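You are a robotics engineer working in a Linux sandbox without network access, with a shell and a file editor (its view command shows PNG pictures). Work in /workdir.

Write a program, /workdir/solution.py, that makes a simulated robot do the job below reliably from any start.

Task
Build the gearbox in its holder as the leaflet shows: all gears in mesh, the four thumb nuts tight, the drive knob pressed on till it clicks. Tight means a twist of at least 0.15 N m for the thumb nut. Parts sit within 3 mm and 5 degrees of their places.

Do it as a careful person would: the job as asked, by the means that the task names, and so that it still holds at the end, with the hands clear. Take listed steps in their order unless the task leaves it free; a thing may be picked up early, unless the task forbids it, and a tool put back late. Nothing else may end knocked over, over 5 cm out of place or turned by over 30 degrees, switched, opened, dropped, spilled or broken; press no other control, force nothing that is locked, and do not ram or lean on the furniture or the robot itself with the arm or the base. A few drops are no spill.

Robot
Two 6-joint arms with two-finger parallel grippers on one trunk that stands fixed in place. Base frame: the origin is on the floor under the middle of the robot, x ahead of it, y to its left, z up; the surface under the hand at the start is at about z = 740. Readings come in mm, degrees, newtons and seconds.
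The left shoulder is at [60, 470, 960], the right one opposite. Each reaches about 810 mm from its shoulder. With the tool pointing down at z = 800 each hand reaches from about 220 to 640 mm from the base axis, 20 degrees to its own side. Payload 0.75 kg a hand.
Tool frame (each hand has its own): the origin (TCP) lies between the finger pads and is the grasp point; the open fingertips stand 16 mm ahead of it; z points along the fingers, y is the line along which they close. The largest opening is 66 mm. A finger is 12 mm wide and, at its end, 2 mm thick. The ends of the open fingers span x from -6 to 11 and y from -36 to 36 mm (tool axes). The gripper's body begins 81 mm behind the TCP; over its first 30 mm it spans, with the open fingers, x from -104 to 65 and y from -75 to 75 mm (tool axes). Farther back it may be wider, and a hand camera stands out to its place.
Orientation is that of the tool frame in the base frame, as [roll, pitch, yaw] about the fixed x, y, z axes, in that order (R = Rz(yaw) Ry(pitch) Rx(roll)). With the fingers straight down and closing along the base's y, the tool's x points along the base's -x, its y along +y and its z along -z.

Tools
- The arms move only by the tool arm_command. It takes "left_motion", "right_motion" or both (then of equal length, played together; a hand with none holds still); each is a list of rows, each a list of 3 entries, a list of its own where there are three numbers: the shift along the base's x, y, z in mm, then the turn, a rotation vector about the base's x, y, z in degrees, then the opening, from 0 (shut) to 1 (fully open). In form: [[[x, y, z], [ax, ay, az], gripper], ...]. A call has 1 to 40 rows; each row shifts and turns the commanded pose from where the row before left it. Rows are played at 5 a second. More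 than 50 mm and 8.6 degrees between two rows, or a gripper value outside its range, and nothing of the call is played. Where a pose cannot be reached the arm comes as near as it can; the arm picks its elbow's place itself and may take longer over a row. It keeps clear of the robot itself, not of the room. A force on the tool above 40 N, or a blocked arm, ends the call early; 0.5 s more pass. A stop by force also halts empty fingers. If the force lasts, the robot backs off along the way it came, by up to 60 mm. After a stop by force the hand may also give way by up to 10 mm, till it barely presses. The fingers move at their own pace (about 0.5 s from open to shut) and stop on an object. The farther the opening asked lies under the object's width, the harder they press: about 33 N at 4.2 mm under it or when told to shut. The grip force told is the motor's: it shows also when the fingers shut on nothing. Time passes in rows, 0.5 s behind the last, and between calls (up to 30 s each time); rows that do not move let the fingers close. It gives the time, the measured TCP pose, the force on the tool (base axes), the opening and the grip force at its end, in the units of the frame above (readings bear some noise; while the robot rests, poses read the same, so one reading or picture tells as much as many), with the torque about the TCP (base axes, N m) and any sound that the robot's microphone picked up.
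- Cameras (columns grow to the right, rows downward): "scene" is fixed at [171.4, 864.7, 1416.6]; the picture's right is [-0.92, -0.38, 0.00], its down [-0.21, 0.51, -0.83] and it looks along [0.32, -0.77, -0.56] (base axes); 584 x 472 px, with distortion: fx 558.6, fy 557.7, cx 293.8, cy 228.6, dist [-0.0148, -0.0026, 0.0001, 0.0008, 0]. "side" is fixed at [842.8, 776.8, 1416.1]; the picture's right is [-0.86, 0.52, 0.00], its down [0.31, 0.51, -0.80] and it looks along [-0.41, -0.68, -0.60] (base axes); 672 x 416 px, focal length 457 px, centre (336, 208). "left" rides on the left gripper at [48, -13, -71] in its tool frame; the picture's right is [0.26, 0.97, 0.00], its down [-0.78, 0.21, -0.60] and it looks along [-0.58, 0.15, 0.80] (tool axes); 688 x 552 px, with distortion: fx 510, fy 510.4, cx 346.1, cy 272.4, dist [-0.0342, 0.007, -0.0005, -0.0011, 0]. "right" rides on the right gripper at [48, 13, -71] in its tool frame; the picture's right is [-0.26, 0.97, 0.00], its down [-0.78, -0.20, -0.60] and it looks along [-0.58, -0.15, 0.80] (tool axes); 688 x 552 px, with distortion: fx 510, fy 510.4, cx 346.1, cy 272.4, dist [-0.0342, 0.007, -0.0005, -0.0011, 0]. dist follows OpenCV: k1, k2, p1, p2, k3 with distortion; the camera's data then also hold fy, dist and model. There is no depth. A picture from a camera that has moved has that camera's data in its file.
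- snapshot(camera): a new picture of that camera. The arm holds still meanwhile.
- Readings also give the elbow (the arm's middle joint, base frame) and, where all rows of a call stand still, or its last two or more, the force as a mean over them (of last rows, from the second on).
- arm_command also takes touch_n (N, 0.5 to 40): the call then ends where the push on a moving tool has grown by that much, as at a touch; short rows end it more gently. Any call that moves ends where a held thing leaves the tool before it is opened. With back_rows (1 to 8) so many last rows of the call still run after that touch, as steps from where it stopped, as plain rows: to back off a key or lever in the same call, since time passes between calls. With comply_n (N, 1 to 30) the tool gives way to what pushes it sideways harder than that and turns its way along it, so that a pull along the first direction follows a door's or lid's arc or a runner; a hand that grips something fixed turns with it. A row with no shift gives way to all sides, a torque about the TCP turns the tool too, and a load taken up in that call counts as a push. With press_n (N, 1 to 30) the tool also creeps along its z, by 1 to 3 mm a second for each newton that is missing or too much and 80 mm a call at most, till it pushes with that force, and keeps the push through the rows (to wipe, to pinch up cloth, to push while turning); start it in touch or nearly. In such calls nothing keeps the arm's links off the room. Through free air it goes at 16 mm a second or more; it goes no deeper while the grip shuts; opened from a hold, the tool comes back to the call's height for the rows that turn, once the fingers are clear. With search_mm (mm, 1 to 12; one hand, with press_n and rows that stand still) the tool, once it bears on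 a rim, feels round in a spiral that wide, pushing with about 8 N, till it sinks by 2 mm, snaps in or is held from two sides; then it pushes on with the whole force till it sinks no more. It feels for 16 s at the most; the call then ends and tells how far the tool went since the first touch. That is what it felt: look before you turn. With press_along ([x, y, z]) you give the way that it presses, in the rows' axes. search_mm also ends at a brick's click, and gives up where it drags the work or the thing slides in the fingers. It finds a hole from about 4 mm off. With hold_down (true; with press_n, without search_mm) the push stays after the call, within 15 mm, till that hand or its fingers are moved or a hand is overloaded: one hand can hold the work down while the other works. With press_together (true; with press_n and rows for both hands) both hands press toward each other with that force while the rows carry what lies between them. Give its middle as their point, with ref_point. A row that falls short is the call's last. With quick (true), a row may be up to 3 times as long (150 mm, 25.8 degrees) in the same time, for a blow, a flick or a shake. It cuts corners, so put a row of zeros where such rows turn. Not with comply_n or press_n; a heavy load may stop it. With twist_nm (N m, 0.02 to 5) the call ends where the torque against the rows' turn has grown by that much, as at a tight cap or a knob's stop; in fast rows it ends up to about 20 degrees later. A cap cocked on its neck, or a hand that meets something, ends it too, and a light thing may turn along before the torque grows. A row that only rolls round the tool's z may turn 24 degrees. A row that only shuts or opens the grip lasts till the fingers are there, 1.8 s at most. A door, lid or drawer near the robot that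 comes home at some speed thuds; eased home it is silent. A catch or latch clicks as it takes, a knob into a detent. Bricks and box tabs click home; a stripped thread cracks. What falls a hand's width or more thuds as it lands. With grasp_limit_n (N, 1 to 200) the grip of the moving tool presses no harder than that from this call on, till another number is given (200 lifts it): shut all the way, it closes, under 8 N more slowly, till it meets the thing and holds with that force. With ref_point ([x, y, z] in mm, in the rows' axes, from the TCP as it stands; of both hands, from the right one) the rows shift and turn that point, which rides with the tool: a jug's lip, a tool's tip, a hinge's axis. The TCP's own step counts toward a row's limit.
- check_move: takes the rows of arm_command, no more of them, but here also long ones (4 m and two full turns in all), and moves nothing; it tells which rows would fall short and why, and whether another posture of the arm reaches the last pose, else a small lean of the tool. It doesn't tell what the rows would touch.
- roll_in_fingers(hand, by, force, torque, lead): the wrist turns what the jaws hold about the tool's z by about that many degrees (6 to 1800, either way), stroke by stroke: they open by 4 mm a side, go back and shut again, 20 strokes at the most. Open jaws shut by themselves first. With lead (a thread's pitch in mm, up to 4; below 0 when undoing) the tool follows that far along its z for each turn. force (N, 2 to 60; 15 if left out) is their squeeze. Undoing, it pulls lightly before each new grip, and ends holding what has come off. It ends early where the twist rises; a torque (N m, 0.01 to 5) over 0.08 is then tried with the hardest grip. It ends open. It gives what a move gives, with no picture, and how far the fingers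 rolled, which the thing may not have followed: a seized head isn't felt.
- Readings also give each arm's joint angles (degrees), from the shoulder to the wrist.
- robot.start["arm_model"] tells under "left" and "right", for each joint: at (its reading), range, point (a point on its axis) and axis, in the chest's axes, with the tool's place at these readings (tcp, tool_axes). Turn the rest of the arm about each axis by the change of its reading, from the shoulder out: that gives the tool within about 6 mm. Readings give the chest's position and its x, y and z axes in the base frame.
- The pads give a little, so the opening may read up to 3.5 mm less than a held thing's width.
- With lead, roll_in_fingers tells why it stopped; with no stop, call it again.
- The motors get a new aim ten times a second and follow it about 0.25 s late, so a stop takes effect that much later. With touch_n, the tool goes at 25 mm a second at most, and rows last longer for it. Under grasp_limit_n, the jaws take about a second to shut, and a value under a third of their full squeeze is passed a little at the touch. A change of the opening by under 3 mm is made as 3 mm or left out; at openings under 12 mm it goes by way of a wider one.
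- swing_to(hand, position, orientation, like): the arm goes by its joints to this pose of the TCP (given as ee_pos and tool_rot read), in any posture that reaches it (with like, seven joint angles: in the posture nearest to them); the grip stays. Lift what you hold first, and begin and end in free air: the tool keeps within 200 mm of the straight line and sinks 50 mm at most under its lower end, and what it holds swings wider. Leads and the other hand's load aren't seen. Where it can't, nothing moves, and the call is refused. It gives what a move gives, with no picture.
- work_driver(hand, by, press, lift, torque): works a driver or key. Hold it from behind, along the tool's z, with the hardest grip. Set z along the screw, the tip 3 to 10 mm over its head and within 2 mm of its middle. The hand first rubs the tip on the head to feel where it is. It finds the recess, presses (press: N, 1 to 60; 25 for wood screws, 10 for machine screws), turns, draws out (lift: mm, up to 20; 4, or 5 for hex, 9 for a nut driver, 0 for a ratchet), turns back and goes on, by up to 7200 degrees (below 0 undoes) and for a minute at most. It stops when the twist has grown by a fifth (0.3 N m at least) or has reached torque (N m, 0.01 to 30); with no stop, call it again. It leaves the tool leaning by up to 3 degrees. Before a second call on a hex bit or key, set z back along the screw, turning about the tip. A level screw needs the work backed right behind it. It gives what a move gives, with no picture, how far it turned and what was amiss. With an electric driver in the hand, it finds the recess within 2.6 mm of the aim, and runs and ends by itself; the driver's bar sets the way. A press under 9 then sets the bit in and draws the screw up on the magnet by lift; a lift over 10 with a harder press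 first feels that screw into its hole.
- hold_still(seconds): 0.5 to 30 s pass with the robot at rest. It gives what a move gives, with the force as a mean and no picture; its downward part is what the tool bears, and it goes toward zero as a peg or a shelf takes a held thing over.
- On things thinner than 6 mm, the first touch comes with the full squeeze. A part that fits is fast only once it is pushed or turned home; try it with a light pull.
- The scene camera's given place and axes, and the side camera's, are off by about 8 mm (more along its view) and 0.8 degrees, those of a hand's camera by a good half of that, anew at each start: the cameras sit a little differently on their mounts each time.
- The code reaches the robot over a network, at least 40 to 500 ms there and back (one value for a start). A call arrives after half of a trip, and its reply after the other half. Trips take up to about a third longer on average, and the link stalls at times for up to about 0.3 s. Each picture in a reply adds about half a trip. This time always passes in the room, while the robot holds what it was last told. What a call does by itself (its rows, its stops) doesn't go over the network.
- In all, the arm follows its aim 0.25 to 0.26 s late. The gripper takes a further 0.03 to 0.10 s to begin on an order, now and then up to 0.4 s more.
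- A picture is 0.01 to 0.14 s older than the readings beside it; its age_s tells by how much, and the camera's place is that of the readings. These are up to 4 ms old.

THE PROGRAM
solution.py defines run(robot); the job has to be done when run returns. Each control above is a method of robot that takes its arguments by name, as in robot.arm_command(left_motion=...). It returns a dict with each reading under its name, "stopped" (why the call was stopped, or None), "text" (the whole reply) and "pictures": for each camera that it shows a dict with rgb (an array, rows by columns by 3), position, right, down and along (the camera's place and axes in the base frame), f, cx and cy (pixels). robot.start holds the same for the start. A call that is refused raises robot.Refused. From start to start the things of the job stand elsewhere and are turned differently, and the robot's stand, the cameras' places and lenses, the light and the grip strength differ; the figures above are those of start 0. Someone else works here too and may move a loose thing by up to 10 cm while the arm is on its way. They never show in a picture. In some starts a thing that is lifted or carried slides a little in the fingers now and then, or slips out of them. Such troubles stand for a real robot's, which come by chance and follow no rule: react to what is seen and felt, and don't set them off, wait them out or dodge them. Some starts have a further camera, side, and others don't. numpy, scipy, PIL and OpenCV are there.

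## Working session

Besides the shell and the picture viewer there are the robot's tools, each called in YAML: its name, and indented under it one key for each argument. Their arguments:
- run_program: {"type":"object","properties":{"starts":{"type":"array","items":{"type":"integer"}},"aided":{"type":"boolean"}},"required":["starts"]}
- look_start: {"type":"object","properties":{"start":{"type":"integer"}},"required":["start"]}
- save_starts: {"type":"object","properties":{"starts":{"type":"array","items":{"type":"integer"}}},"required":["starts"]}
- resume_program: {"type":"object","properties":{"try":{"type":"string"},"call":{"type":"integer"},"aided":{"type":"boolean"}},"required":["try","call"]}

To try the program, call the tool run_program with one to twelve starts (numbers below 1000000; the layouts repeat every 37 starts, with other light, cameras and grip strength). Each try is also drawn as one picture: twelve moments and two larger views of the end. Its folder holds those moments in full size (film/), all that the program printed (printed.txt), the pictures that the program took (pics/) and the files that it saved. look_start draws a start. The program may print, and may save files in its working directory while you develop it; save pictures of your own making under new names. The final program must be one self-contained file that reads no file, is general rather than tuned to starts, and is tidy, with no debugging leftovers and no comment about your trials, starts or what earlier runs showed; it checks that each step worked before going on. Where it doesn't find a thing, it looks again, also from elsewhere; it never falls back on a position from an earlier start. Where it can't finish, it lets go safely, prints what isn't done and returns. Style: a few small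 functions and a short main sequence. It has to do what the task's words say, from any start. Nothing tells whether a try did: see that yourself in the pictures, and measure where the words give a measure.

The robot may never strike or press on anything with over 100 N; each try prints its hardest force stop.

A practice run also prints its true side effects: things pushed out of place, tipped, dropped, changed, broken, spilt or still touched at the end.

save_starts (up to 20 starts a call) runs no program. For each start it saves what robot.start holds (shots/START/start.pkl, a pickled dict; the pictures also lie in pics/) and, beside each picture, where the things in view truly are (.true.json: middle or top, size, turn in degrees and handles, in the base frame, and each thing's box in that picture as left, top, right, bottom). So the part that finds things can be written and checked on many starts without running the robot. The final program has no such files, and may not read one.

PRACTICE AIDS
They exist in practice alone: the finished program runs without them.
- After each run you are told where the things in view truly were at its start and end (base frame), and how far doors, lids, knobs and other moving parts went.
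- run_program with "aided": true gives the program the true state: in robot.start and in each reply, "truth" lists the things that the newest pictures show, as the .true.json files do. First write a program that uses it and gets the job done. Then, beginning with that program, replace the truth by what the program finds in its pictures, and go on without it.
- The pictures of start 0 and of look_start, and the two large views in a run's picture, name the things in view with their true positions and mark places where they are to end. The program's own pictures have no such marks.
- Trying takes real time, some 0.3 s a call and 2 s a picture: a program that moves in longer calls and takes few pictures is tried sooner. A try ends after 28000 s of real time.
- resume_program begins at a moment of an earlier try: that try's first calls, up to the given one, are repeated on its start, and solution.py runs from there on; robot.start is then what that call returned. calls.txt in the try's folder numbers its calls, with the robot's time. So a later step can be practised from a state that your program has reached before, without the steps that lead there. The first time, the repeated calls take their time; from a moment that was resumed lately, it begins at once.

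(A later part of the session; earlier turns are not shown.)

```bash
cd /workdir; nproc; ls runs | tail -30; for d in runs/021_*; do echo "### $d"; grep -E '^(==|Not done|[a-z ]+: |missing)|stuck|!!' $d/printed.txt | cut -c1-150 | awk '{printf "%s | ", $0} END {print ""}' | sed -E 's/: call [0-9]+ t ([0-9]+) cpu [0-9]+ real ([0-9]+)/ t\1 r\2/g' | cut -c1-1800; done
```

```text
2
007_start12
007_start4
008_start4
009_start12
010_start12
011_start0
011_start21
011_start6
012_start12
013_start12
013_start4
014_start12
014_start6
015_start12
016_start12
017_start12
017_start27
017_start6
018_start6
019_start12
020_start12
021_start1
021_start14
021_start2
021_start27
021_start3
021_start5
021_start6
021_start7
022_start0
### runs/021_start1
== survey t138 r281 | == output carrier 1 t196 r369 | == ring gear 1 t252 r499 |   stuck at 11.6 | == planet gear 1 t311 r610 |   stuck at 19.8 | == planet gear 2 t359 r700 | == planet gear 3 t399 r768 | middle carrier: it is not where it was | == setback 1 t408 r782 | == middle carrier 1 t443 r847 | == ring gear 2 t492 r940 |   stuck at 11.7 | == planet gear 4 t548 r1049 | == planet gear 5 t589 r1130 |   !! 385 ['stops so far: 1, the hardest at 40 N', 'stopped in row 6 (right hand): the force on the tool passed its limit at 40 N (the readings are fro | planet gear: the right arm stopped in row 6 (right hand): the force on the tool passed its limit at 40 N (the readings are from after the stop); the c | == setback 2 t610 r1155 |   !! 386 ['stops so far: 1, the hardest at 40 N'] ['stops so far', 'pictures'] |   !! 387 ['stops so far: 1, the hardest at 40 N'] ['stops so far', 'pictures'] |   !! 388 ['stops so far: 1, the hardest at 40 N'] ['stops so far', 'pictures'] |   !! 390 ['stops so far: 1, the hardest at 40 N'] ['stops so far', 'pictures']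 |   !! 392 ['stops so far: 1, the hardest at 40 N'] ['stops so far', 'pictures'] |   !! 393 ['stops so far: 1, the hardest at 40 N'] ['stops so far', 'pictures'] |   !! 394 ['stops so far: 1, the hardest at 40 N'] ['stops so far', 'pictures'] |   !! 395 ['stops so far: 1, the hardest at 40 N'] ['stops so far', 'pictures'] |   !! 396 ['stops so far: 1, the hardest at 40 N'] ['stops so far', 'pictures'] |   !! 397 ['stops so far: 1, the hardest at 40 N'] ['stops so far', 'pictures'] |   !! 398 ['stops so far: 1, the hardest at 40 N'] ['stops so far', 'pictures'] |   !! 399 ['stops so far: 1, the hardest at 40 N'] ['stops so far', 'pictures'] |   !! 400 ['stops so far: 1, the hardest at 40 N'] ['stops so far', 'pictures'] |   !! 401
### runs/021_start14
== survey t169 r313 | == output carrier 1 t231 r399 | == ring gear 1 t297 r519 | == planet gear 1 t340 r589 |   stuck at 18.8 | == planet gear 2 t392 r676 | == planet gear 3 t442 r756 |   stuck at 11.4 |   stuck at 10.7 | == middle carrier 1 t515 r895 | == ring gear 2 t565 r981 |   stuck at 19.2 | == planet gear 4 t628 r1101 | == planet gear 5 t717 r1234 | planet gear: it is not in the fingers | == setback 1 t773 r1306 | == planet gear 6 t817 r1397 |   stuck at 12.8 |   stuck at 12.5 |   stuck at 12.1 |   stuck at 12.6 |   stuck at 12.4 | sun gear: it does not go in | == setback 2 t918 r1665 |   stuck at 12.2 |   stuck at 21.0 |   stuck at 20.7 |   stuck at 12.4 |   stuck at 12.2 | sun gear: it does not go in | == setback 3 t1008 r1923 | == sun gear 1 t1056 r2025 |   !! 579 ['stopped in row 6 (right hand): the held thing left the tool; the commanded pose is now the measured one'] ['pictures'] | cover: the right arm stopped in row 6 (right hand): the held thing left the tool; the commanded pose is now the measured one | == setback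 4 t1078 r2052 | Not done: it is not in the fingers. | == end 4 setbacks; sun gear 1 | 
### runs/021_start2
== survey t155 r310 | == output carrier 1 t221 r402 | == ring gear 1 t275 r507 | == planet gear 1 t314 r570 | == planet gear 2 t359 r655 | == planet gear 3 t450 r798 | == middle carrier 1 t483 r849 | == ring gear 2 t531 r937 |   stuck at 12.1 | == planet gear 4 t625 r1106 | == planet gear 5 t703 r1236 | == planet gear 6 t770 r1347 |   stuck at 12.4 |   stuck at 12.4 |   stuck at 12.3 |   stuck at 12.3 |   stuck at 12.3 | sun gear: it does not go in | == setback 1 t848 r1579 |   stuck at 11.7 | == sun gear 1 t913 r1726 | == cover 1 t959 r1818 |   stuck at 19.3 | == ball bearing 1 t1023 r1971 | == thumb nut 1 t1070 r2063 | == down 1 t1148 r2289 | == thumb nut 2 t1193 r2385 | == down 2 t1271 r2704 | == thumb nut 3 t1313 r2820 | == down 3 t1410 r3286 | == thumb nut 4 t1456 r3446 | == down 4 t1533 r3796 | Not done: a thumb nut does not get tight. | == end 1 setbacks; down 4 | 
### runs/021_start27
== survey t158 r305 | == output carrier 1 t213 r391 | == ring gear 1 t271 r502 |   stuck at 10.2 | == planet gear 1 t334 r612 | == planet gear 2 t385 r696 | == planet gear 3 t468 r827 |   stuck at 11.7 | == middle carrier 1 t519 r918 | == ring gear 2 t574 r1015 | == planet gear 4 t622 r1103 | == planet gear 5 t661 r1177 | == planet gear 6 t698 r1258 |   stuck at 12.3 | == sun gear 1 t751 r1369 | == cover 1 t800 r1460 | == ball bearing 1 t843 r1540 | == thumb nut 1 t889 r1628 | == down 1 t946 r1772 | == thumb nut 2 t1035 r1909 | == down 2 t1104 r2094 |   !! 630 ['heard: thud'] ['heard', 'pictures'] | == setback 1 t1173 r2251 | == setback 2 t1413 r2693 |   !! 807 ['heard: thud'] ['heard', 'pictures'] | thumb nut: it is not where it was | == setback 3 t1461 r2771 |   stuck at 3.7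 |   stuck at 3.4 |   stuck at 4.1 |   stuck at 3.8 |   stuck at 3.4 | thumb nut: it does not go in | == setback 4 t1548 r3099 | thumb nut: it cannot be made out in the fingers | == setback 5 t1578 r3154 | thumb nut: it cannot be made out in the fingers | == setback 6 t1614 r3214 | thumb nut: it cannot be made out in the fingers | == setback 7 t1646 r3269 | Not done: dev budget. | == end 7 setbacks; down 2 | 
### runs/021_start3
== survey t142 r281 | == output carrier 1 t206 r379 | == ring gear 1 t258 r494 |   stuck at 15.4 |   stuck at 19.8 |   stuck at 19.3 | == planet gear 1 t342 r665 | == planet gear 2 t386 r735 | planet gear: it is not in the fingers | == setback 1 t438 r809 | == planet gear 3 t476 r880 | == middle carrier 1 t507 r939 | == ring gear 2 t554 r1027 | == planet gear 4 t599 r1110 | == planet gear 5 t640 r1187 |   stuck at 11.5 |   stuck at 12.0 |   stuck at 12.1 |   stuck at 42.5 | == planet gear 6 t732 r1432 |   stuck at 13.1 |   stuck at 12.3 |   stuck at 13.0 |   stuck at 12.1 |   stuck at 12.8 | sun gear: it does not go in | == setback 2 t813 r1676 | == sun gear 1 t858 r1782 | == cover 1 t906 r1869 | == ball bearing 1 t944 r1940 | == thumb nut 1 t981 r2009 | == down 1 t1108 r2441 | == thumb nut 2 t1179 r2592 | == down 2 t1306 r3160 | Not done: no way was found to take the thumb nut to its place. | == end 2 setbacks; down 2 | 
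### runs/021_start5
missing 17 | == survey t402 r654 | == output carrier 1 t449 r718 | == ring gear 1 t515 r825 | == planet gear 1 t568 r911 | == planet gear 2 t611 r973 | == planet gear 3 t663 r1055 |   stuck at 11.9 |   stuck at 11.8 |   stuck at 9.1 |   stuck at 11.8 |   stuck at 11.1 | middle carrier: it does not go in | == setback 1 t784 r1294 | == middle carrier 1 t840 r1386 | == ring gear 2 t893 r1486 | == planet gear 4 t942 r1575 | planet gear: it is not in the fingers | == setback 2 t962 r1601 | == planet gear 5 t1011 r1707 |   stuck at 11.5 |   stuck at 11.5 |   stuck at 12.3 | planet gear: it lies badly in the fingers | == setback 3 t1082 r1896 |   stuck at 11.6 |   stuck at 11.7 | planet gear: it lies badly in the fingers | == setback 4 t1154 r2055 |   stuck at 11.2 | == planet gear 6 t1227 r2214 |   stuck at 12.8 |   stuck at 12.8 |   stuck at 12.2 |   stuck at 12.1 |   stuck at 12.3 | sun gear: it does not go in | == setback 5 t1327 r2477 |   stuck at 12.7 |   stuck at 12.7 |   stuck at 11.9 |   stuck at 12.4 |   stuck at 12.6 | sun gear: it does not go in | == setback 6 t1430 r2752 |   stuck at 12.2 | == sun gear 1 t1492 r2893 | == cover 1 t1548 r3001 | == ball bearing 1 t1601 r3100 |   stuck at 2.6 | == thumb nut 1 t1702 r3395 | == down 1 t1855 r3807 | == thumb nut 2 t1902 r3923 | == down 2 t2047 r4381 |   stuck at 2.4 |   stuck at 2.7 |   stuck at 2.5 |   stuck at 2.5 |   stuck at 2.5 | thumb nut: it does not go in | == setback 7 t2146 r4691 | Not done: dev budget. |   !! 1114 ['heard: thud'] ['heard', 'pictures'] | == end 7 setbacks; down 2 | 
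### runs/021_start6
== survey t151 r288 | == output carrier 1 t201 r367 | == ring gear 1 t287 r522 | == planet gear 1 t332 r598 | == planet gear 2 t378 r668 | == planet gear 3 t422 r739 |   stuck at 10.8 |   stuck at 8.0 | middle carrier: it lies badly in the fingers | == setback 1 t480 r876 | == middle carrier 1 t532 r960 | == ring gear 2 t582 r1053 | == planet gear 4 t625 r1128 |   stuck at 12.4 | == planet gear 5 t693 r1261 | == planet gear 6 t730 r1335 |   stuck at 12.2 |   stuck at 12.2 |   stuck at 12.0 | == sun gear 1 t810 r1517 | == cover 1 t857 r1600 | == ball bearing 1 t890 r1664 | thumb nut: it is not in the fingers | == setback 2 t903 r1684 | == thumb nut 1 t949 r1785 | == down 1 t1104 r2237 |   stuck at 2.3 | == thumb nut 2 t1163 r2400 | == down 2 t1387 r3358 |   stuck at 2.5 |   stuck at 2.2 |   stuck at 2.4 |   stuck at 2.4 |   stuck at 2.2 | thumb nut: it does not go in | == setback 3 t1477 r3634 | == thumb nut 3 t1529 r3747 | == down 3 t1746 r4622 | == thumb nut 4 t1784 r4712 | == down 4 t1947 r5560 | Not done: a thumb nut does not get tight. | == end 3 setbacks; down 4 | 
### runs/021_start7
missing 17 | == survey t410 r665 | Not done: no output carrier can be found. | == end 0 setbacks; survey | 
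```

```bash
cd /workdir; sed -n '/== down 4/,$p' runs/021_start2/printed.txt | cut -c1-200 | head -90; echo; sed -n '/== down 4/,$p' runs/021_start6/printed.txt | cut -c1-200 | head -70
```

```text
== down 4: call 839 t 1533 cpu 93 real 3796
  strokes left merit -3.9 0 220
   move [ 0.09 -0.12  0.3   0.13 -0.06  0.04] [-0.  0.  1. -0. -1. -0.] [ 0.26 -1.22 -0.42] F 1.6
   move [ 0.13 -0.06  0.31  0.13 -0.21 -0.11] [-0.  1.  1.  0. -1. -0.] [ 0.46 -0.82 -0.93] F 2.9
  turned 15 [ 0.12  0.2   0.06 -0.3   0.04 -0.37] z 86.7 w 20.8 19.2 [-8.3, 5.1, 2.0] [-0.15 -0.12  0.06] tz 0.06 t 1540.1
  turned 15 [-0.53  0.29  0.05 -0.02 -0.01 -0.63] z 86.6 w 20.8 19.5 [-6.7, 4.5, 1.6] [-0.15 -0.2   0.07] tz 0.07 t 1541.0
  turned 15 [-0.23  0.41  0.05 -0.05  0.02 -0.62] z 86.5 w 20.8 19.5 [-9.7, 5.3, 1.3] [-0.13 -0.14  0.05] tz 0.05 t 1542.0
  turned 15 [ 0.13 -0.29 -0.15 -0.06  0.05 -0.31] z 86.6 w 20.8 19.3 [-8.6, 7.0, 1.9] [-0.21 -0.17  0.04] tz 0.04 t 1542.9
  turned 15 [ 0.16  0.41 -0.07 -0.14  0.07 -0.59] z 86.7 w 20.8 19.5 [-4.6, 2.4, 0.1] [-0.09  0.08  0.06] tz 0.06 t 1543.8
  turned 15 [ 0.03 -0.33 -0.07 -0.08  0.01 -0.51] z 86.7 w 20.8 19.2 [0.3, -0.6, -0.2] [0.02 0.02 0.  ] tz -0.00 t 1544.8
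  turned 15 [ 0.11  0.15  0.19  0.1   0.08 -0.36] z 86.5 w 20.8 19.8 [5.0, -2.6, 3.5] [0.12 0.1  0.03] tz 0.03 t 1545.7
  turned 15 [ 0.17 -0.08 -0.14  0.02 -0.03 -0.47] z 86.6 w 20.8 19.5 [8.0, -5.1, -1.7] [ 0.02 -0.03  0.04] tz 0.04 t 1546.6
  turned 15 [ 0.19 -0.19  0.07  0.05  0.04 -0.61] z 86.5 w 20.8 18.9 [8.8, -4.9, -0.3] [0.07 0.01 0.01] tz 0.01 t 1547.6
  turned 15 [-0.13  0.19  0.07  0.12  0.03 -0.56] z 86.4 w 20.8 19.4 [5.9, -3.8, -1.2] [-0.04 -0.19  0.04] tz 0.04 t 1548.5
  turned 15 [-0.11  0.16 -0.12 -0.   -0.04 -0.75] z 86.4 w 20.8 19.2 [7.2, -6.6, 0.5] [0.11 0.31 0.02] tz 0.02 t 1549.4
  turned 15 [ 0.26  0.16  0.25  0.07  0.07 -0.61] z 86.1 w 20.8 19.2 [6.0, -3.6, 0.0] [-0.02 -0.1   0.05] tz 0.05 t 1550.4
  turned 15 [-0.21 -0.09 -0.04  0.09  0.03 -0.8 ] z 86.1 w 20.8 19.0 [7.0, -5.0, 0.9] [0.09 0.23 0.  ] tz -0.00 t 1551.3
  turned 15 [ 0.    0.2  -0.13  0.05  0.01 -0.22] z 86.2 w 20.8 19.5 [3.4, -2.8, -1.3] [-0.07 -0.24  0.02] tz 0.02 t 1552.3
  turned 15 [ 0.16  0.3   0.06  0.01 -0.04 -0.7 ] z 86.0 w 21.0 19.8 [-5.8, 4.6, 1.5] [-0.15 -0.07  0.05] tz 0.05 t 1559.0
  turned 15 [ 0.04  0.11  0.05 -0.18 -0.01 -0.6 ] z 85.9 w 21.0 19.5 [-7.2, 6.0, 1.0] [-0.15 -0.23  0.01] tz 0.01 t 1559.9
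  turned 15 [ 0.14  0.06 -0.04 -0.1   0.03 -0.58] z 85.9 w 21.0 19.7 [-8.2, 6.1, 2.4] [-0.09 -0.03  0.05] tz 0.05 t 1560.8
  turned 15 [-0.12 -0.04 -0.13 -0.09  0.07 -0.63] z 86.0 w 21.0 19.3 [-9.1, 5.9, 2.1] [-0.2  -0.14  0.07] tz 0.07 t 1561.7
  turned 15 [ 0.02  0.08  0.05 -0.16  0.16 -0.49] z 85.9 w 21.0 18.9 [-7.9, 6.3, 1.2] [-0.21 -0.09  0.07] tz 0.07 t 1562.6
  turned 15 [ 0.43 -0.06 -0.04  0.07  0.07 -0.5 ] z 85.9 w 21.0 19.2 [0.2, 0.5, -0.7] [0.05 0.01 0.04] tz 0.04 t 1563.6
  turned 15 [-0.03  0.05  0.06  0.04  0.03 -0.45] z 85.8 w 21.0 20.1 [0.2, 0.1, 0.7] [0.12 0.06 0.03] tz 0.03 t 1564.5
  turned 15 [-0.49 -0.01 -0.05 -0.05 -0.05 -0.6 ] z 85.8 w 21.0 19.7 [3.0, -1.4, 2.8] [0.02 0.31 0.04] tz 0.04 t 1565.5
  turned 15 [ 0.4   0.24 -0.15 -0.    0.06 -0.55] z 85.9 w 21.0 18.7 [8.5, -5.7, 0.4] [0.17 0.16 0.  ] tz -0.00 t 1566.4
  turned 15 [ 0.29  0.05  0.27 -0.03 -0.1  -0.48] z 85.6 w 21.0 19.5 [9.8, -6.2, 0.9] [0.15 0.19 0.02] tz 0.02 t 1567.3
  turned 15 [-0.08 -0.13 -0.02 -0.02 -0.13 -0.17] z 85.6 w 21.0 19.7 [4.2, -2.1, -1.9] [-0.05 -0.25  0.04] tz 0.04 t 1568.3
  turned 15 [-0.07 -0.24  0.07 -0.05 -0.02 -0.31] z 85.5 w 21.0 19.5 [6.1, -4.3, -0.7] [0.09 0.05 0.01] tz 0.01 t 1569.3
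  turned 15 [ 0.16  0.03 -0.03 -0.05  0.04 -0.33] z 85.5 w 21.0 19.3 [10.3, -7.3, -0.4] [0.17 0.18 0.  ] tz -0.00 t 1570.3
  turned 15 [-0.15 -0.29 -0.04  0.01  0.04 -0.38] z 85.5 w 21.0 19.5 [8.9, -6.5, 0.4] [0.11 0.2  0.02] tz 0.02 t 1571.2
  turned 15 [-0.05  0.32  0.45 -0.2  -0.07 -0.9 ] z 86.7 w 21.0 18.9 [-9.4, 8.0, 0.9] [-0.14 -0.17  0.07] tz 0.07 t 1578.0
  turned 15 [-0.34  0.01  0.16 -0.26  0.13 -1.06] z 86.5 w 21.0 19.4 [-7.1, 4.2, 1.4] [-0.02 -0.03  0.1 ] tz 0.10 t 1578.9
  turned 15 [-0.06 -0.11  0.44 -0.34  0.18 -0.77] z 86.1 w 21.0 19.3 [-8.7, 7.0, 1.7] [-0.14 -0.12  0.09] tz 0.09 t 1579.8
  turned 15 [-1.22  0.64 -1.25 -0.04 -0.09 -0.95] z 87.3 w 20.8 18.5 [-7.9, 6.2, -0.3] [-0.14 -0.14  0.17] tz 0.17 t 1580.7
  turned 15 [ 0.   -0.17 -0.76 -0.05 -0.02 -1.17] z 88.0 w 21.0 19.0 [-3.1, 2.4, -0.4] [-0.06  0.    0.24] tz 0.24 t 1581.7
  turned 15 [ 0.24  0.36 -0.15 -0.08  0.09 -0.9 ] z 88.1 w 21.0 19.8 [-2.2, 1.7, 0.0] [-0.04 -0.12  0.06] tz 0.06 t 1582.6
  turned 15 [ 0.35  0.45  1.07  0.04  0.11 -1.  ] z 87.0 w 20.8 18.6 [6.2, -3.9, 4.4] [0.12 0.15 0.21] tz 0.21 t 1583.5
  turned 15 [ 0.21 -0.02  0.09  0.22  0.11 -1.06] z 86.9 w 21.2 19.8 [6.9, -5.4, -0.5] [0.09 0.2  0.13] tz 0.13 t 1584.5
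  turned 15 [ 0.12  0.22  0.08  0.09 -0.05 -0.88] z 86.7 w 20.8 18.9 [6.6, -4.6, -0.8] [ 0.03 -0.01  0.14] tz 0.14 t 1585.5
  turned 15 [ 0.16 -0.02  0.18  0.12  0.05 -1.04] z 86.5 w 21.2 19.2 [4.7, -3.2, -1.1] [ 0.02 -0.05  0.17] tz 0.17 t 1586.4
  turned 15 [ 0.82 -0.21  0.06  0.08  0.03 -0.65] z 86.4 w 20.8 19.4 [5.1, -4.2, -2.4] [ 0.   -0.05  0.08] tz 0.08 t 1587.3
  turned 15 [ 0.63  0.11  0.35 -0.05  0.02 -1.05] z 86.0 w 21.0 19.6 [8.6, -5.3, 0.3] [0.06 0.05 0.19] tz 0.19 t 1588.3
  turned 15 [ 0.42  0.    0.26 -0.01  0.06 -0.75] z 85.7 w 21.0 19.0 [8.1, -5.0, -1.7] [ 0.02 -0.05  0.06] tz 0.06 t 1589.2
  turned 15 [-0.03 -0.19 -0.31 -0.04  0.02 -1.21] z 86.0 w 21.0 19.2 [6.2, -5.7, -0.1] [0.1  0.01 0.2 ] tz 0.20 t 1590.2
  turned 15 [-0.87  0.17 -0.04  0.12 -0.02 -1.27] z 87.2 w 20.8 18.8 [-3.1, 2.6, 1.1] [0.06 0.01 0.26] tz 0.26 t 1597.2
  turned 15 [ 0.1   0.4  -0.04  0.05 -0.07 -0.75] z 87.2 w 21.0 19.6 [-6.2, 3.8, 0.1] [-0.09 -0.13  0.19] tz 0.19 t 1598.2
  turned 15 [-0.1  -0.32  0.06  0.01 -0.05 -0.65] z 87.1 w 20.8 18.8 [-5.8, 5.0, 0.0] [-0.08 -0.14  0.19] tz 0.19 t 1599.3
  turned 15 [-0.24  0.13  0.08 -0.    0.05 -0.99] z 87.0 w 21.2 20.4 [-5.9, 4.4, -0.1] [-0.12 -0.13  0.11] tz 0.11 t 1600.2
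  turned 15 [-0.51 -0.16  0.07  0.08 -0.09 -0.99] z 86.8 w 20.8 19.3 [-7.9, 4.1, 0.8] [-0.08 -0.2   0.13] tz 0.13 t 1601.1
  turned 15 [ 0.05  0.1   0.35 -0.07  0.11 -0.91] z 86.5 w 21.0 20.2 [-7.8, 4.6, 1.3] [-0.05 -0.15  0.17] tz 0.17 t 1602.1
  turned 15 [ 0.37 -0.04  0.17 -0.03  0.11 -0.87] z 86.3 w 20.8 18.6 [-7.5, 5.7, 1.2] [-0.15 -0.1   0.15] tz 0.15 t 1603.0
  turned 15 [ 0.15  0.18 -0.08 -0.21  0.05 -1.19] z 86.3 w 21.0 20.1 [-0.7, 1.5, 0.3] [-0.11 -0.02  0.2 ] tz 0.20 t 1604.0
  turned 15 [-0.26  0.13 -0.14 -0.   -0.04 -0.82] z 86.4 w 21.0 20.0 [2.3, -0.9, 0.6] [0.04 0.04 0.08] tz 0.08 t 1604.9
  turned 15 [ 0.28  0.12  0.87  0.02 -0.1  -0.97] z 85.5 w 21.0 19.4 [8.1, -5.9, 5.8] [0.14 0.14 0.19] tz 0.19 t 1605.8
  turned 15 [-0.24 -0.11  0.37  0.07 -0.01 -0.86] z 85.1 w 21.0 20.1 [9.3, -5.3, 0.0] [0.08 0.04 0.09] tz 0.09 t 1606.8
  turned 15 [ 0.65 -0.08 -0.13  0.07  0.01 -1.59] z 85.2 w 20.8 19.4 [8.1, -4.9, -0.4] [0.08 0.06 0.23] tz 0.23 t 1607.7
  turned 15 [ 0.73 -0.07  0.23 -0.12  0.08 -0.66] z 84.9 w 21.0 20.1 [7.2, -5.0, -1.7] [ 0.   -0.04  0.12] tz 0.12 t 1608.6
  turned 15 [ 0.34 -0.06  0.54 -0.1   0.01 -1.26] z 84.3 w 21.0 18.8 [8.2, -4.7, -1.1] [0.05 0.01 0.2 ] tz 0.20 t 1609.6
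  turned 15 [-0.34  0.51  0.18 -0.02  0.13 -0.98] z 86.7 w 20.8 18.9 [-3.6, 3.7, 1.3] [0.06 0.05 0.08] tz 0.08 t 1616.3
  turned 15 [-0.16  0.38 -0.13  0.05 -0.08 -1.23] z 86.8 w 21.2 19.9 [-5.6, 3.4, 0.1] [-0.08 -0.19  0.2 ] tz 0.20 t 1617.2
  turned 15 [ 0.24  0.32 -0.13  0.02 -0.06 -0.71] z 86.9 w 20.8 18.4 [-5.4, 3.0, 0.9] [ 0.   -0.03  0.06] tz 0.06 t 1618.2
  turned 15 [ 0.45 -0.43  0.18  0.04 -0.02 -1.2 ] z 86.7 w 21.0 19.7 [-7.0, 5.0, 1.2] [-0.1  -0.17  0.16] tz 0.16 t 1619.2
  turned 15 [ 0.59 -0.   -0.14 -0.01 -0.03 -0.88] z 86.7 w 20.8 18.7 [-6.8, 3.3, 2.2] [-0.1  -0.17  0.06] tz 0.06 t 1620.1
  turned 15 [ 0.68 -0.07  0.18 -0.02  0.15 -1.36] z 86.5 w 21.0 18.6 [-7.9, 3.9, 0.4] [-0.08 -0.17  0.2 ] tz 0.20 t 1621.1
  turned 15 [ 0.22 -0.08  0.05 -0.05  0.12 -0.72] z 86.4 w 21.0 19.6 [-6.6, 4.2, 0.5] [-0.1  -0.18  0.08] tz 0.08 t 1622.1
  turned 15 [-0.01  0.06 -0.15 -0.01 -0.07 -1.51] z 86.6 w 21.0 19.1 [-6.0, 2.9, 0.2] [-0.17 -0.16  0.23] tz 0.23 t 1623.0
  turned 15 [ 0.38  0.12 -0.27 -0.05  0.07 -0.99] z 86.8 w 21.0 19.4 [-5.7, 2.8, -0.6] [-0.08 -0.06  0.15] tz 0.15 t 1624.0
  turned 15 [-0.1   0.01  0.06  0.04 -0.06 -1.08] z 86.7 w 20.8 18.4 [1.4, -2.6, 0.8] [ 0.02 -0.01  0.26] tz 0.26 t 1624.9
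  turned 15 [ 0.14 -0.05 -0.13  0.13 -0.1  -0.98] z 86.8 w 21.2 19.9 [-0.4, -0.8, 1.1] [-0.03  0.02  0.13] tz 0.13 t 1625.9
  turned 15 [-0.21 -0.2   0.06  0.02 -0.1  -0.93] z 86.6 w 20.8 19.1 [0.4, -2.3, 0.0] [-0.05 -0.15  0.15] tz 0.15 t 1626.8
  turned 15 [ 0.05 -0.01 -0.05  0.03 -0.05 -1.18] z 86.7 w 21.2 19.7 [2.7, -1.5, 1.2] [0.02 0.17 0.19] tz 0.19 t 1627.8
  turned 15 [-0.06  0.11 -0.14  0.01 -0.1  -0.89] z 86.7 w 20.8 18.5 [-2.0, 0.6, -0.1] [-0.09 -0.1   0.13] tz 0.13 t 1628.7
  turned 15 [ 0.01  0.11  0.16 -0.06 -0.12 -0.68] z 86.9 w 20.8 17.7 [-9.8, 7.1, 3.1] [-0.07 -0.15  0.06] tz 0.06 t 1635.8
  turned 15 [ 0.3   0.09 -0.02 -0.03  0.09 -1.14] z 86.9 w 21.0 19.6 [-3.3, 2.6, 4.6] [0.16 0.18 0.13] tz 0.13 t 1636.8
  turned 15 [-0.26  0.21  0.26 -0.19  0.08 -0.77] z 86.6 w 21.0 18.2 [-7.5, 5.9, 1.4] [-0.1  -0.06  0.08] tz 0.08 t 1637.7
  turned 15 [-0.05  0.7   0.44 -0.1   0.09 -1.15] z 86.1 w 21.0 19.4 [-7.5, 6.1, 1.1] [-0.15 -0.13  0.2 ] tz 0.20 t 1638.7
  turned 15 [-0.31  0.12  0.36  0.03  0.08 -0.8 ] z 85.7 w 21.0 18.8 [-6.0, 3.8, 1.9] [-0.01  0.02  0.1 ] tz 0.10 t 1639.6
  turned 15 [-0.43 -0.16  0.07  0.08 -0.04 -1.01] z 85.6 w 21.0 18.0 [-6.6, 4.2, 0.9] [-0.07 -0.17  0.2 ] tz 0.20 t 1640.7
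  turned 15 [ 0.19  0.12 -0.06 -0.12 -0.03 -1.03] z 85.6 w 21.0 18.7 [-3.5, 3.4, 0.0] [-0.12 -0.11  0.16] tz 0.16 t 1641.7
  turned 15 [-0.01 -0.05 -0.04  0.01  0.05 -0.93] z 85.6 w 20.8 17.4 [1.3, -0.8, -0.1] [-0.01 -0.03  0.21] tz 0.21 t 1642.9
  turned 15 [ 0.    0.39  0.35  0.04 -0.04 -1.17] z 85.2 w 21.2 18.9 [4.2, -3.0, 1.5] [0.03 0.07 0.11] tz 0.11 t 1643.8
  turned 15 [ 0.27 -0.1   0.87 -0.    0.02 -1.14] z 84.3 w 21.0 18.0 [5.5, -3.5, 3.3] [0.1  0.1  0.17] tz 0.17 t 1644.7
  turned 15 [ 0.86  0.05  0.54 -0.19 -0.08 -0.96] z 83.7 w 21.2 18.9 [9.2, -5.7, 1.0] [0.05 0.17 0.13] tz 0.13 t 1645.7
  turned 15 [-0.39  0.14 -0.01  0.07 -0.11 -0.85] z 83.7 w 20.8 18.0 [5.1, -4.4, 0.8] [0.01 0.02 0.12] tz 0.12 t 1646.6
  turned 15 [ 0.32 -0.33  0.35 -0.06  0.08 -0.88] z 83.3 w 21.0 18.9 [5.9, -3.9, -0.1] [0.09 0.05 0.13] tz 0.13 t 1647.7
  turned 15 [-0.28 -0.1   0.28  0.07 -0.05 -0.48] z 83.0 w 20.8 17.8 [5.0, -4.7, 0.7] [ 0.04 -0.03  0.1 ] tz 0.10 t 1648.6
  turned 15 [ 1.01  0.76  0.87 -0.38  0.16 -0.8 ] z 85.6 w 21.0 18.7 [-10.5, 7.0, 0.9] [-0.14 -0.07  0.08] tz 0.08 t 1655.7
  turned 15 [-0.63  0.33  0.11 -0.17 -0.18 -1.49] z 85.4 w 21.0 18.8 [-7.5, 5.0, 3.1] [0.02 0.15 0.21] tz 0.21 t 1656.6

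== down 4: call 1090 t 1947 cpu 87 real 5560
  strokes left merit -5.4 30 100
   move [-0.15  0.25 -0.76  0.15  0.52 -0.  ] [ 0.  0.  0.  0. -0. -0.] [1.99 0.53 0.82] F 2.7
   move [-0.17 -0.12  0.09  0.15  0.09 -0.16] [ 0.  1.  1.  1. -1. -1.] [ 0.37 -0.41  0.8 ] F 3.9
  turned 15 [ 0.08  0.17  0.08 -0.1  -0.26  0.02] z 88.0 w 21.1 19.5 [7.5, -10.1, 0.2] [0.27 0.04 0.06] tz -0.09 t 1953.1
  turned 15 [ 0.01  0.05  0.07 -0.31 -0.13 -0.19] z 87.9 w 21.1 19.4 [6.7, -8.6, 0.2] [0.15 0.08 0.05] tz -0.00 t 1954.2
  turned 15 [ 0.16  0.22  0.17 -0.16 -0.12  0.14] z 87.7 w 21.1 19.5 [7.7, -8.1, 1.4] [0.24 0.06 0.02] tz -0.06 t 1955.2
  turned 15 [ 0.09 -0.03 -0.21 -0.11  0.1  -0.03] z 87.7 w 21.1 19.0 [-9.5, 7.3, 1.3] [-0.03 -0.27  0.03] tz -0.10 t 1956.3
  turned 15 [-0.06  0.15 -0.15 -0.08 -0.05 -0.01] z 87.9 w 21.1 19.3 [-6.8, 5.4, 1.4] [-0.02 -0.28  0.04] tz -0.11 t 1957.4
  turned 15 [ 0.12  0.24  0.2  -0.19 -0.14 -0.16] z 87.6 w 20.9 19.4 [-10.2, 7.4, 1.9] [ 0.01 -0.18  0.05] tz -0.06 t 1958.5
  turned 15 [ 0.01 -0.32  0.34 -0.29 -0.09 -0.1 ] z 89.0 w 20.9 19.4 [7.6, -9.9, -0.5] [ 0.24 -0.01  0.06] tz -0.08 t 1965.1
  turned 15 [ 0.17 -0.06 -0.04 -0.25 -0.01 -0.07] z 88.9 w 20.9 19.4 [6.1, -7.6, -0.1] [0.17 0.05 0.05] tz -0.02 t 1966.2
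  turned 15 [-0.06  0.08  0.03 -0.04 -0.23  0.07] z 88.9 w 20.9 19.6 [7.6, -9.4, -0.1] [0.24 0.01 0.05] tz -0.05 t 1967.2
  turned 15 [ 0.1  -0.15 -0.11 -0.18 -0.18  0.11] z 88.9 w 20.9 19.2 [-6.3, 4.5, 1.8] [-0.07 -0.23  0.05] tz -0.04 t 1968.3
  turned 15 [-0.1  -0.19 -0.23 -0.1   0.03 -0.  ] z 89.1 w 20.9 19.0 [-7.3, 4.8, 0.4] [-0.02 -0.22  0.02] tz -0.10 t 1969.4
  turned 15 [ 0.36  0.07  0.27 -0.11 -0.03 -0.02] z 88.7 w 20.9 19.1 [-8.0, 5.6, 1.3] [ 0.01 -0.27  0.05] tz -0.11 t 1970.5
  turned 15 [ 0.45 -0.21 -0.02 -0.26 -0.07 -0.14] z 89.0 w 20.9 18.7 [7.6, -12.4, -0.5] [ 0.21 -0.04  0.07] tz -0.05 t 1977.1
  turned 15 [-0.04 -0.1   0.07 -0.18 -0.12 -0.02] z 88.9 w 20.9 19.6 [7.1, -10.0, 0.1] [0.22 0.05 0.1 ] tz 0.00 t 1978.4
  turned 15 [ 0.12 -0.42 -0.02 -0.31  0.16 -0.09] z 88.8 w 20.9 19.5 [7.4, -7.0, -0.1] [0.26 0.05 0.05] tz -0.04 t 1979.5
  turned 15 [ 0.17 -0.   -0.13 -0.26 -0.21 -0.07] z 88.8 w 20.7 19.7 [-3.7, 3.2, 0.5] [-0.11 -0.26  0.03] tz -0.07 t 1980.6
  turned 15 [-0.16 -0.15  0.02 -0.32 -0.25 -0.07] z 88.9 w 20.7 19.1 [-5.9, 4.6, 2.3] [-0.08 -0.24  0.06] tz -0.06 t 1981.7
  turned 15 [ 0.23 -0.12  0.09 -0.23 -0.18  0.17] z 88.6 w 20.7 19.4 [-7.3, 5.3, 1.1] [-0.02 -0.25  0.08] tz -0.07 t 1982.7
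  turned 15 [ 0.13  0.2   0.16 -0.16 -0.09 -0.12] z 86.9 w 20.7 19.2 [7.5, -9.6, -0.5] [0.25 0.07 0.08] tz -0.05 t 1989.3
  turned 15 [ 0.23 -0.1  -0.1  -0.11 -0.23 -0.03] z 86.8 w 20.7 19.6 [8.6, -10.9, 0.9] [0.21 0.11 0.03] tz -0.05 t 1990.4
  turned 15 [-0.1  -0.18  0.1  -0.35 -0.16 -0.36] z 86.8 w 20.7 20.1 [7.4, -9.5, 0.9] [0.17 0.1  0.01] tz -0.02 t 1991.5
  turned 15 [-0.1   0.04 -0.1  -0.17  0.01  0.01] z 86.9 w 20.7 19.5 [-8.4, 7.4, 2.3] [-0.09 -0.21  0.03] tz -0.05 t 1992.5
  turned 15 [-0.08 -0.12 -0.25 -0.12 -0.09  0.04] z 87.1 w 20.7 19.3 [-7.9, 6.4, 1.8] [-0.02 -0.28  0.06] tz -0.10 t 1993.6
  turned 15 [-0.09 -0.16  0.19 -0.26 -0.05 -0.34] z 86.9 w 20.7 19.4 [-8.4, 5.8, 1.2] [ 0.   -0.11  0.11] tz 0.04 t 1994.7
  turned 15 [ 0.13  0.34 -0.01 -0.   -0.19 -0.17] z 87.7 w 20.5 18.8 [9.6, -11.8, -1.9] [ 0.16 -0.02  0.11] tz 0.02 t 2001.3
  turned 15 [ 0.25 -0.22 -0.12 -0.15 -0.42 -0.02] z 87.6 w 20.5 19.2 [8.4, -10.3, -0.6] [ 0.27 -0.01  0.14] tz -0.00 t 2002.4
  turned 15 [-0.07 -0.25  0.24 -0.12 -0.25 -0.33] z 87.4 w 20.7 19.4 [7.3, -8.0, -1.6] [ 0.15 -0.06  0.17] tz 0.08 t 2003.6
  turned 15 [-0.25  0.41 -0.37 -0.16 -0.13 -0.99] z 87.9 w 20.7 19.7 [-7.1, 6.7, 2.2] [-0.02 -0.19  0.23] tz 0.14 t 2004.7
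  turned 15 [ 0.97  0.08 -0.42 -0.12 -0.14 -0.83] z 87.7 w 21.1 20.5 [-7.9, 6.4, 1.9] [-0.05 -0.19  0.23] tz 0.13 t 2005.8
  turned 15 [ 0.96  0.13 -0.56 -0.23 -0.02 -0.54] z 87.6 w 20.7 20.1 [-9.3, 7.3, 1.5] [ 0.02 -0.23  0.16] tz 0.02 t 2006.9
  turned 15 [ 0.66 -0.92  0.18 -0.11  0.07 -0.74] z 87.9 w 21.1 21.3 [7.0, -10.1, 0.1] [0.11 0.04 0.23] tz 0.17 t 2013.5
  turned 15 [ 0.24  0.17  0.24 -0.12 -0.04 -0.49] z 87.5 w 20.7 20.1 [6.9, -8.8, -0.1] [0.22 0.   0.16] tz 0.05 t 2014.5
  turned 15 [ 0.11  0.01 -0.23 -0.2  -0.23 -0.56] z 87.7 w 21.1 20.7 [7.7, -9.0, -0.5] [0.19 0.07 0.18] tz 0.13 t 2015.6
  turned 15 [ 0.49 -0.05  0.13 -0.05  0.04 -0.13] z 87.3 w 20.7 19.8 [-7.1, 7.2, 3.7] [ 0.02 -0.08  0.08] tz 0.03 t 2016.8
  turned 15 [ 0.38  0.21 -0.5  -0.15 -0.04 -0.71] z 87.5 w 21.1 20.8 [-8.5, 6.3, 1.1] [-0.07 -0.16  0.22] tz 0.14 t 2017.9
  turned 15 [ 0.88 -0.03  0.09  0.01 -0.13 -0.21] z 86.9 w 20.9 19.6 [-8.7, 5.5, 1.7] [ 0.01 -0.17  0.11] tz 0.01 t 2019.0
  turned 15 [ 0.08 -0.1   0.29 -0.16 -0.04 -0.84] z 89.5 w 21.1 20.5 [7.7, -10.3, 0.1] [0.13 0.   0.26] tz 0.19 t 2025.5
  turned 15 [ 0.51  0.19  0.   -0.37  0.04 -0.2 ] z 89.2 w 20.7 19.7 [7.6, -8.6, -1.1] [0.16 0.06 0.15] tz 0.08 t 2026.6
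  turned 15 [-0.23 -0.14  0.17 -0.23 -0.21 -0.81] z 89.1 w 20.9 21.2 [8.1, -8.6, -0.6] [0.15 0.07 0.21] tz 0.17 t 2027.7
  turned 15 [ 0.9   0.13 -0.47 -0.07  0.15 -0.15] z 89.0 w 20.9 20.0 [-6.7, 6.3, 1.0] [-0.02 -0.23  0.07] tz -0.04 t 2028.8
  turned 15 [ 0.58  0.1  -0.19 -0.02 -0.1  -0.82] z 88.9 w 20.9 20.2 [-8.2, 6.3, 1.2] [-0.02 -0.19  0.26] tz 0.16 t 2029.9
  turned 15 [ 0.65  0.04 -0.23 -0.1  -0.04 -0.68] z 88.7 w 21.1 20.6 [-9.3, 6.6, 1.9] [-0.01 -0.22  0.15] tz 0.02 t 2031.0
  turned 15 [ 0.5  -0.25  0.15 -0.13  0.03 -0.65] z 89.1 w 20.9 18.9 [6.5, -10.6, 0.0] [0.17 0.   0.24] tz 0.14 t 2037.6
  turned 15 [-0.69  0.11  0.61 -0.43 -0.05 -0.54] z 88.9 w 20.9 19.6 [8.4, -9.1, 0.4] [0.19 0.02 0.13] tz 0.04 t 2038.8
  turned 15 [-0.25 -0.05  0.2  -0.26  0.05 -0.99] z 88.8 w 20.9 19.9 [8.0, -8.0, -1.3] [0.16 0.06 0.24] tz 0.20 t 2039.9
  turned 15 [ 0.66  0.29 -0.34  0.03  0.03 -0.22] z 88.7 w 21.1 20.4 [-6.3, 6.4, 2.9] [ 0.06 -0.11  0.05] tz -0.02 t 2041.0
  turned 15 [ 0.77  0.01 -0.49 -0.14 -0.11 -0.62] z 88.7 w 20.7 19.4 [-9.0, 7.2, 3.4] [-0.05 -0.19  0.27] tz 0.17 t 2042.3
  turned 15 [ 0.28 -0.03  0.1  -0.34 -0.3  -0.41] z 88.5 w 21.1 20.0 [-9.1, 3.8, 1.2] [-0.03 -0.18  0.19] tz 0.08 t 2043.4
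  turned 15 [-0.22  0.72  0.46 -0.21  0.14 -1.  ] z 88.3 w 20.9 18.6 [8.5, -11.0, -0.2] [0.14 0.01 0.28] tz 0.20 t 2049.9
  turned 15 [-0.02  0.12 -0.07 -0.18 -0.12 -0.53] z 88.4 w 21.1 20.2 [7.9, -9.0, 0.2] [0.19 0.01 0.18] tz 0.09 t 2051.0
  turned 15 [-0.12  0.09  0.32 -0.05 -0.06 -0.7 ] z 88.1 w 20.9 19.4 [7.1, -9.7, -0.4] [0.21 0.08 0.21] tz 0.15 t 2052.1
  turned 15 [ 0.42 -0.07  0.04 -0.06 -0.1  -0.35] z 87.8 w 21.1 20.1 [-7.7, 5.8, 2.0] [-0.05 -0.21  0.17] tz 0.08 t 2053.2
  turned 15 [ 0.58  0.21 -0.28 -0.1  -0.09 -0.46] z 87.7 w 20.9 19.3 [-9.3, 7.1, 2.9] [-0.02 -0.21  0.21] tz 0.09 t 2054.3
  turned 15 [-0.63 -0.16  0.5  -0.26 -0.32 -0.54] z 87.6 w 21.1 19.9 [-8.8, 6.3, 2.7] [-0.04 -0.16  0.21] tz 0.11 t 2055.4
  turned 15 [ 0.11 -0.14  0.24 -0.03  0.02 -0.83] z 88.3 w 20.9 19.1 [7.9, -9.5, -0.1] [0.16 0.01 0.24] tz 0.15 t 2062.2
  turned 15 [-0.05 -0.02  0.06 -0.14 -0.02 -0.65] z 88.3 w 21.1 19.8 [7.0, -8.4, 0.2] [0.19 0.07 0.15] tz 0.07 t 2063.3
  turned 15 [-0.2   0.16  0.65 -0.42 -0.01 -0.68] z 87.8 w 20.9 18.8 [6.3, -7.0, 0.1] [0.17 0.04 0.2 ] tz 0.14 t 2064.3
  turned 15 [-0.5   0.21  0.02 -0.11 -0.01 -0.62] z 88.0 w 21.1 19.7 [-7.4, 6.8, 1.4] [-0.05 -0.22  0.15] tz 0.06 t 2065.4
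  turned 15 [-0.04 -0.18  0.2  -0.02 -0.06 -0.34] z 87.8 w 20.9 19.0 [-8.1, 5.3, 0.6] [-0.04 -0.2   0.22] tz 0.11 t 2066.6
  turned 15 [ 0.91  0.35 -0.28 -0.19 -0.13 -0.57] z 87.5 w 21.1 19.7 [-9.1, 6.5, 1.2] [-0.01 -0.23  0.25] tz 0.12 t 2067.7
  turned 15 [ 0.1   0.04  0.05 -0.18  0.01 -0.76] z 88.0 w 20.9 19.1 [6.6, -8.4, 0.1] [0.19 0.01 0.26] tz 0.15 t 2074.3
  turned 15 [-0.34  0.08  0.44 -0.01  0.11 -0.43] z 87.8 w 21.1 19.6 [6.6, -9.8, 0.6] [0.21 0.01 0.15] tz 0.05 t 2075.3
  turned 15 [-0.09 -0.08  0.36 -0.43 -0.2  -0.68] z 87.5 w 20.9 18.6 [6.8, -8.7, -1.0] [0.19 0.08 0.17] tz 0.12 t 2076.5
  turned 15 [ 0.26  0.23  0.04 -0.23 -0.29 -0.43] z 87.3 w 21.1 20.0 [-8.5, 6.5, 2.5] [-0.09 -0.17  0.15] tz 0.09 t 2077.6
  turned 15 [ 0.74 -0.08 -0.14 -0.16 -0.01 -0.39] z 87.0 w 20.7 19.1 [-8.5, 6.7, 2.9] [-0.02 -0.13  0.2 ] tz 0.13 t 2078.8
  turned 15 [-0.18  0.07  0.12 -0.18 -0.24 -0.72] z 87.0 w 21.1 19.5 [-9.2, 7.2, 2.5] [-0.06 -0.2   0.21] tz 0.09 t 2079.9
```

```bash
cd /workdir; sed -n '/== ball bearing 1/,/== down 2/p' runs/021_start2/printed.txt | cut -c1-200 | grep -v '   move' | head -120
```

```text
== ball bearing 1: call 592 t 1023 cpu 74 real 1971
  [pic 110 call 594 t 1029]
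  see thumb nut [-0.4   1.35  0.09  0.03  0.05  0.1 ] share 0.96 seen 1.00
  grip left merit -5.1 lean 0 swing 3 [317.06   2.44 740.25]
   line [ 1.52 -0.45] [-0.51 -0.21 -0.15] h 6.0 F 2.1
   line [-1.36 -0.44] [ 0.02  0.09 -0.14] h 6.5 F -0.2
   line [-0.35 -0.35] [-0.18 -0.03 -0.14] h 6.4 F -2.3
  at pick [-1.68  0.34 -1.75 -0.01 -0.21 -0.06] F 2.0
  [pic 111 call 602 t 1041]
  in hand [ 0.63 -0.09 -0.78  0.05  1.12  0.15] share 0.81 7 width 20.4
  [pic 112 call 605 t 1050]
  in hand [ 0.02 -0.   -0.02 -0.12 -0.52 -0.06] share 0.90 0 width 20.4
  casing [-0.56  0.61  0.23  0.05 -0.22  0.06] share 0.82 500
  core [-0. -0. -0.  0.  0.  0.] [ -0.6    0.31  47.4   -0.     0.   156.37] share 0.00 0
   line [0.48 0.2 ] [-0.15  0.02  0.16] h 5.2 F 1.8
   line [-0.83  0.04] [0.12 0.25 0.24] h 5.1 F -1.2
   line [-0.11  0.03] [-0.02  0.12 -0.16] h 5.2 F 0.2
   sink 4.2 [ 0.2  -0.01  2.81 -0.1   0.14  0.16] F -0.1  
   sink 3.6 [-0.1   0.14  0.91 -0.05  0.19  0.16] F 2.3  
   sink 2.5 [ 0.08  0.15 -0.89 -0.03  0.07  0.16] F 4.4  
  turned 230 [-0.04 -0.31 -0.38  0.13  0.23 -0.6 ] z 92.3 w 20.4 32.8 [9.8, -8.9, 1.5] [0.09 0.12 0.04] tz 0.04 t 1061.5
  [pic 113 call 616 t 1070]
  see thumb nut [ 0.06 -1.26 -0.08 -0.31  0.13 -0.04] share 0.88 seen 1.00
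  casing [ 0.18  0.75  0.73 -0.06 -0.22  0.03] share 0.74 671
  core [-0.19  0.08  0.   -0.   -0.    0.01] [ -0.47   0.16  47.4    0.    -0.   156.38] share 0.83 36
== thumb nut 1: call 616 t 1070 cpu 78 real 2063
  strokes left merit -3.9 0 220
  [pic 114 call 619 t 1078]
  see thumb nut [ 0.23 -1.02 -0.44 -0.31 -0.45 -3.69] share 0.86 seen 1.00
  nut at 81.76 [ 0.11 -0.3  -0.58 -0.04 -0.11 -0.  ]
  turned 220 [-0.36 -0.05 -0.11 -0.07  0.09 -0.38] z 89.8 w 21.0 12.8 [2.1, -3.5, -2.0] [-0.19 -0.09  0.06] tz 0.06 t 1083.8
  turned 220 [-0.13  0.74  0.28  0.06  0.13 -0.33] z 88.0 w 20.8 12.7 [9.1, -8.2, 0.7] [-0.1  -0.09  0.08] tz 0.08 t 1093.2
  turned 220 [ 0.4   0.49 -0.13 -0.15  0.14 -0.6 ] z 87.4 w 21.2 12.2 [5.0, -4.3, -0.3] [-0.15 -0.04  0.04] tz 0.04 t 1102.5
  [pic 115 call 632 t 1107]
  see thumb nut [ 0.14 -0.9  -0.19 -0.56  0.21 -0.08] share 0.85 seen 1.00
  nut at 79.73 [0.31 0.18 0.71 0.01 0.08 0.14]
  turned 220 [-0.32 -0.11 -0.25  0.08 -0.02 -0.64] z 87.2 w 21.2 13.0 [7.0, -7.9, 0.9] [0.   0.12 0.02] tz 0.02 t 1112.4
  turned 220 [-0.14  0.32 -0.09 -0.08  0.08 -0.57] z 86.2 w 20.8 12.2 [6.0, -7.3, -1.1] [-0.07  0.1   0.03] tz 0.03 t 1122.1
  turned 220 [-0.23  0.24 -0.41  0.01  0.1  -0.64] z 86.2 w 21.0 12.5 [8.3, -8.2, 0.8] [0.08 0.13 0.02] tz 0.02 t 1131.5
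  [pic 116 call 645 t 1136]
  see thumb nut [-0.34 -0.2   0.21 -0.54  0.28  0.25] share 0.85 seen 1.00
  nut at 78.11 [-0.35  0.1   0.79  0.01  0.01  0.08]
  turned 184 [ 0.05  0.08  0.15 -0.03  0.09 -0.34] z 84.9 w 21.2 12.9 [7.4, -6.9, 0.7] [0.11 0.2  0.04] tz 0.04 t 1141.2
  [pic 117 call 650 t 1145]
  see thumb nut [ 0.38 -0.91  0.11 -0.62 -0.06 -0.07] share 0.76 seen 1.00
  nut at 77.71 [ 0.02 -0.06 -0.02 -0.07 -0.07 -0.02]
== down 1: call 652 t 1148 cpu 80 real 2289
  [pic 118 call 655 t 1157]
  see thumb nut [-0.84  0.21  0.16  0.01  0.03 -0.03] share 0.95 seen 1.00
  grip left merit -5.3 lean 0 swing -22 [353.01 158.46 740.31]
   line [ 0.33 -0.27] [-0.05 -0.1  -0.04] h 6.6 F 3.3
  at pick [ 0.34  0.05 -0.02  0.06  0.03 -0.03] F 3.3
  [pic 119 call 661 t 1166]
  in hand [ 0.26 -0.08 -0.98  0.25  1.02 -0.03] share 0.81 7 width 20.8
  [pic 120 call 664 t 1175]
  in hand [-0.04  0.03  0.19 -0.1   0.17  0.02] share 0.95 0 width 20.8
  casing [-0.21  0.65  0.35  0.07 -0.07 -0.2 ] share 0.84 193
  core [ 0.2  -0.08 -0.09  0.    0.01  0.01] [ -0.61   0.32  47.31  -0.01   0.01 156.39] share 0.87 15
   line [ 0.87 -0.31] [-0.03 -0.26  0.04] h 5.7 F 1.8
   line [-1.78  0.09] [0.39 0.25 0.04] h 5.7 F 0.0
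   line [0.05 0.54] [ 0.29 -0.14  0.02] h 5.5 F -0.2
   sink 4.5 [ 0.04  0.45 -0.12  0.31 -0.08  0.02] F -0.4  
  turned 230 [ 0.74 -1.19  0.35  0.16 -0.06 -0.64] z 90.5 w 20.8 33.3 [-7.3, 3.5, -3.8] [-0.28 -0.27  0.05] tz 0.04 t 1184.5
  [pic 121 call 673 t 1193]
  see thumb nut [-0.72 -0.83 -0.46 -0.24  0.03 -0.02] share 0.91 seen 1.00
  casing [ 0.04  0.13  0.26 -0.04 -0.12  0.06] share 0.76 784
  core [ 0.03  0.04  0.    0.    0.   -0.  ] [ -0.66   0.29  47.4   -0.     0.   156.38] share 0.94 36
== thumb nut 2: call 673 t 1193 cpu 83 real 2385
  strokes left merit -3.8 0 220
  [pic 122 call 676 t 1201]
  see thumb nut [-0.12  0.05 -1.26 -0.39 -0.41 -0.29] share 0.83 seen 1.00
  nut at 80.94 [-0.32  0.7  -2.09  0.02 -0.03  0.09]
  turned 220 [ 0.63 -0.14 -0.    0.15 -0.04 -0.51] z 90.4 w 20.8 12.7 [9.1, -5.2, -0.4] [-0.15 -0.1   0.05] tz 0.05 t 1206.8
  turned 220 [-0.07  0.41  0.51 -0.12  0.18 -0.53] z 90.1 w 21.2 12.8 [12.2, -6.5, 1.4] [0.09 0.2  0.06] tz 0.06 t 1216.1
  turned 220 [ 0.71 -0.03 -0.12  0.05 -0.04 -0.42] z 89.6 w 21.0 11.6 [8.7, -6.9, -0.1] [0.07 0.13 0.01] tz 0.01 t 1225.5
  [pic 123 call 689 t 1230]
  see thumb nut [ 0.3  -0.03  0.87 -0.65 -0.3  -0.06] share 0.83 seen 1.00
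  nut at 79.98 [ 0.15 -1.48 -0.01  0.3   0.2  -0.15]
  turned 220 [ 0.94  1.05  0.11 -0.23  0.28 -0.53] z 88.1 w 20.8 12.5 [11.4, -6.7, 0.7] [0.1  0.24 0.04] tz 0.04 t 1235.3
  turned 220 [ 0.61  0.4  -0.16 -0.23  0.   -0.13] z 89.1 w 21.2 12.6 [12.0, -7.8, 0.6] [0.04 0.19 0.02] tz 0.02 t 1244.9
  turned 220 [ 0.85 -0.24  0.52  0.39  0.04 -0.47] z 88.4 w 21.2 12.6 [11.8, -7.2, 0.2] [0.04 0.13 0.01] tz 0.01 t 1254.2
  [pic 124 call 702 t 1259]
  see thumb nut [ 0.2  -0.34 -0.19 -0.89 -0.09  0.3 ] share 0.82 seen 1.00
  nut at 77.96 [-0.18 -0.94 -2.28  0.25 -0.17 -0.43]
  turned 130 [ 0.84 -0.2  -0.9   0.1   0.19 -0.09] z 90.0 w 20.8 13.3 [-8.1, 4.4, 1.0] [-0.07 -0.28  0.04] tz 0.04 t 1263.7
  [pic 125 call 707 t 1267]
  see thumb nut [-0.41 -0.05 -0.18 -0.51  0.03  0.12] share 0.83 seen 1.00
  nut at 77.42 [-0.7  -1.02 -1.89  0.27  0.13  0.05]
== down 2: call 709 t 1271 cpu 85 real 2704
```

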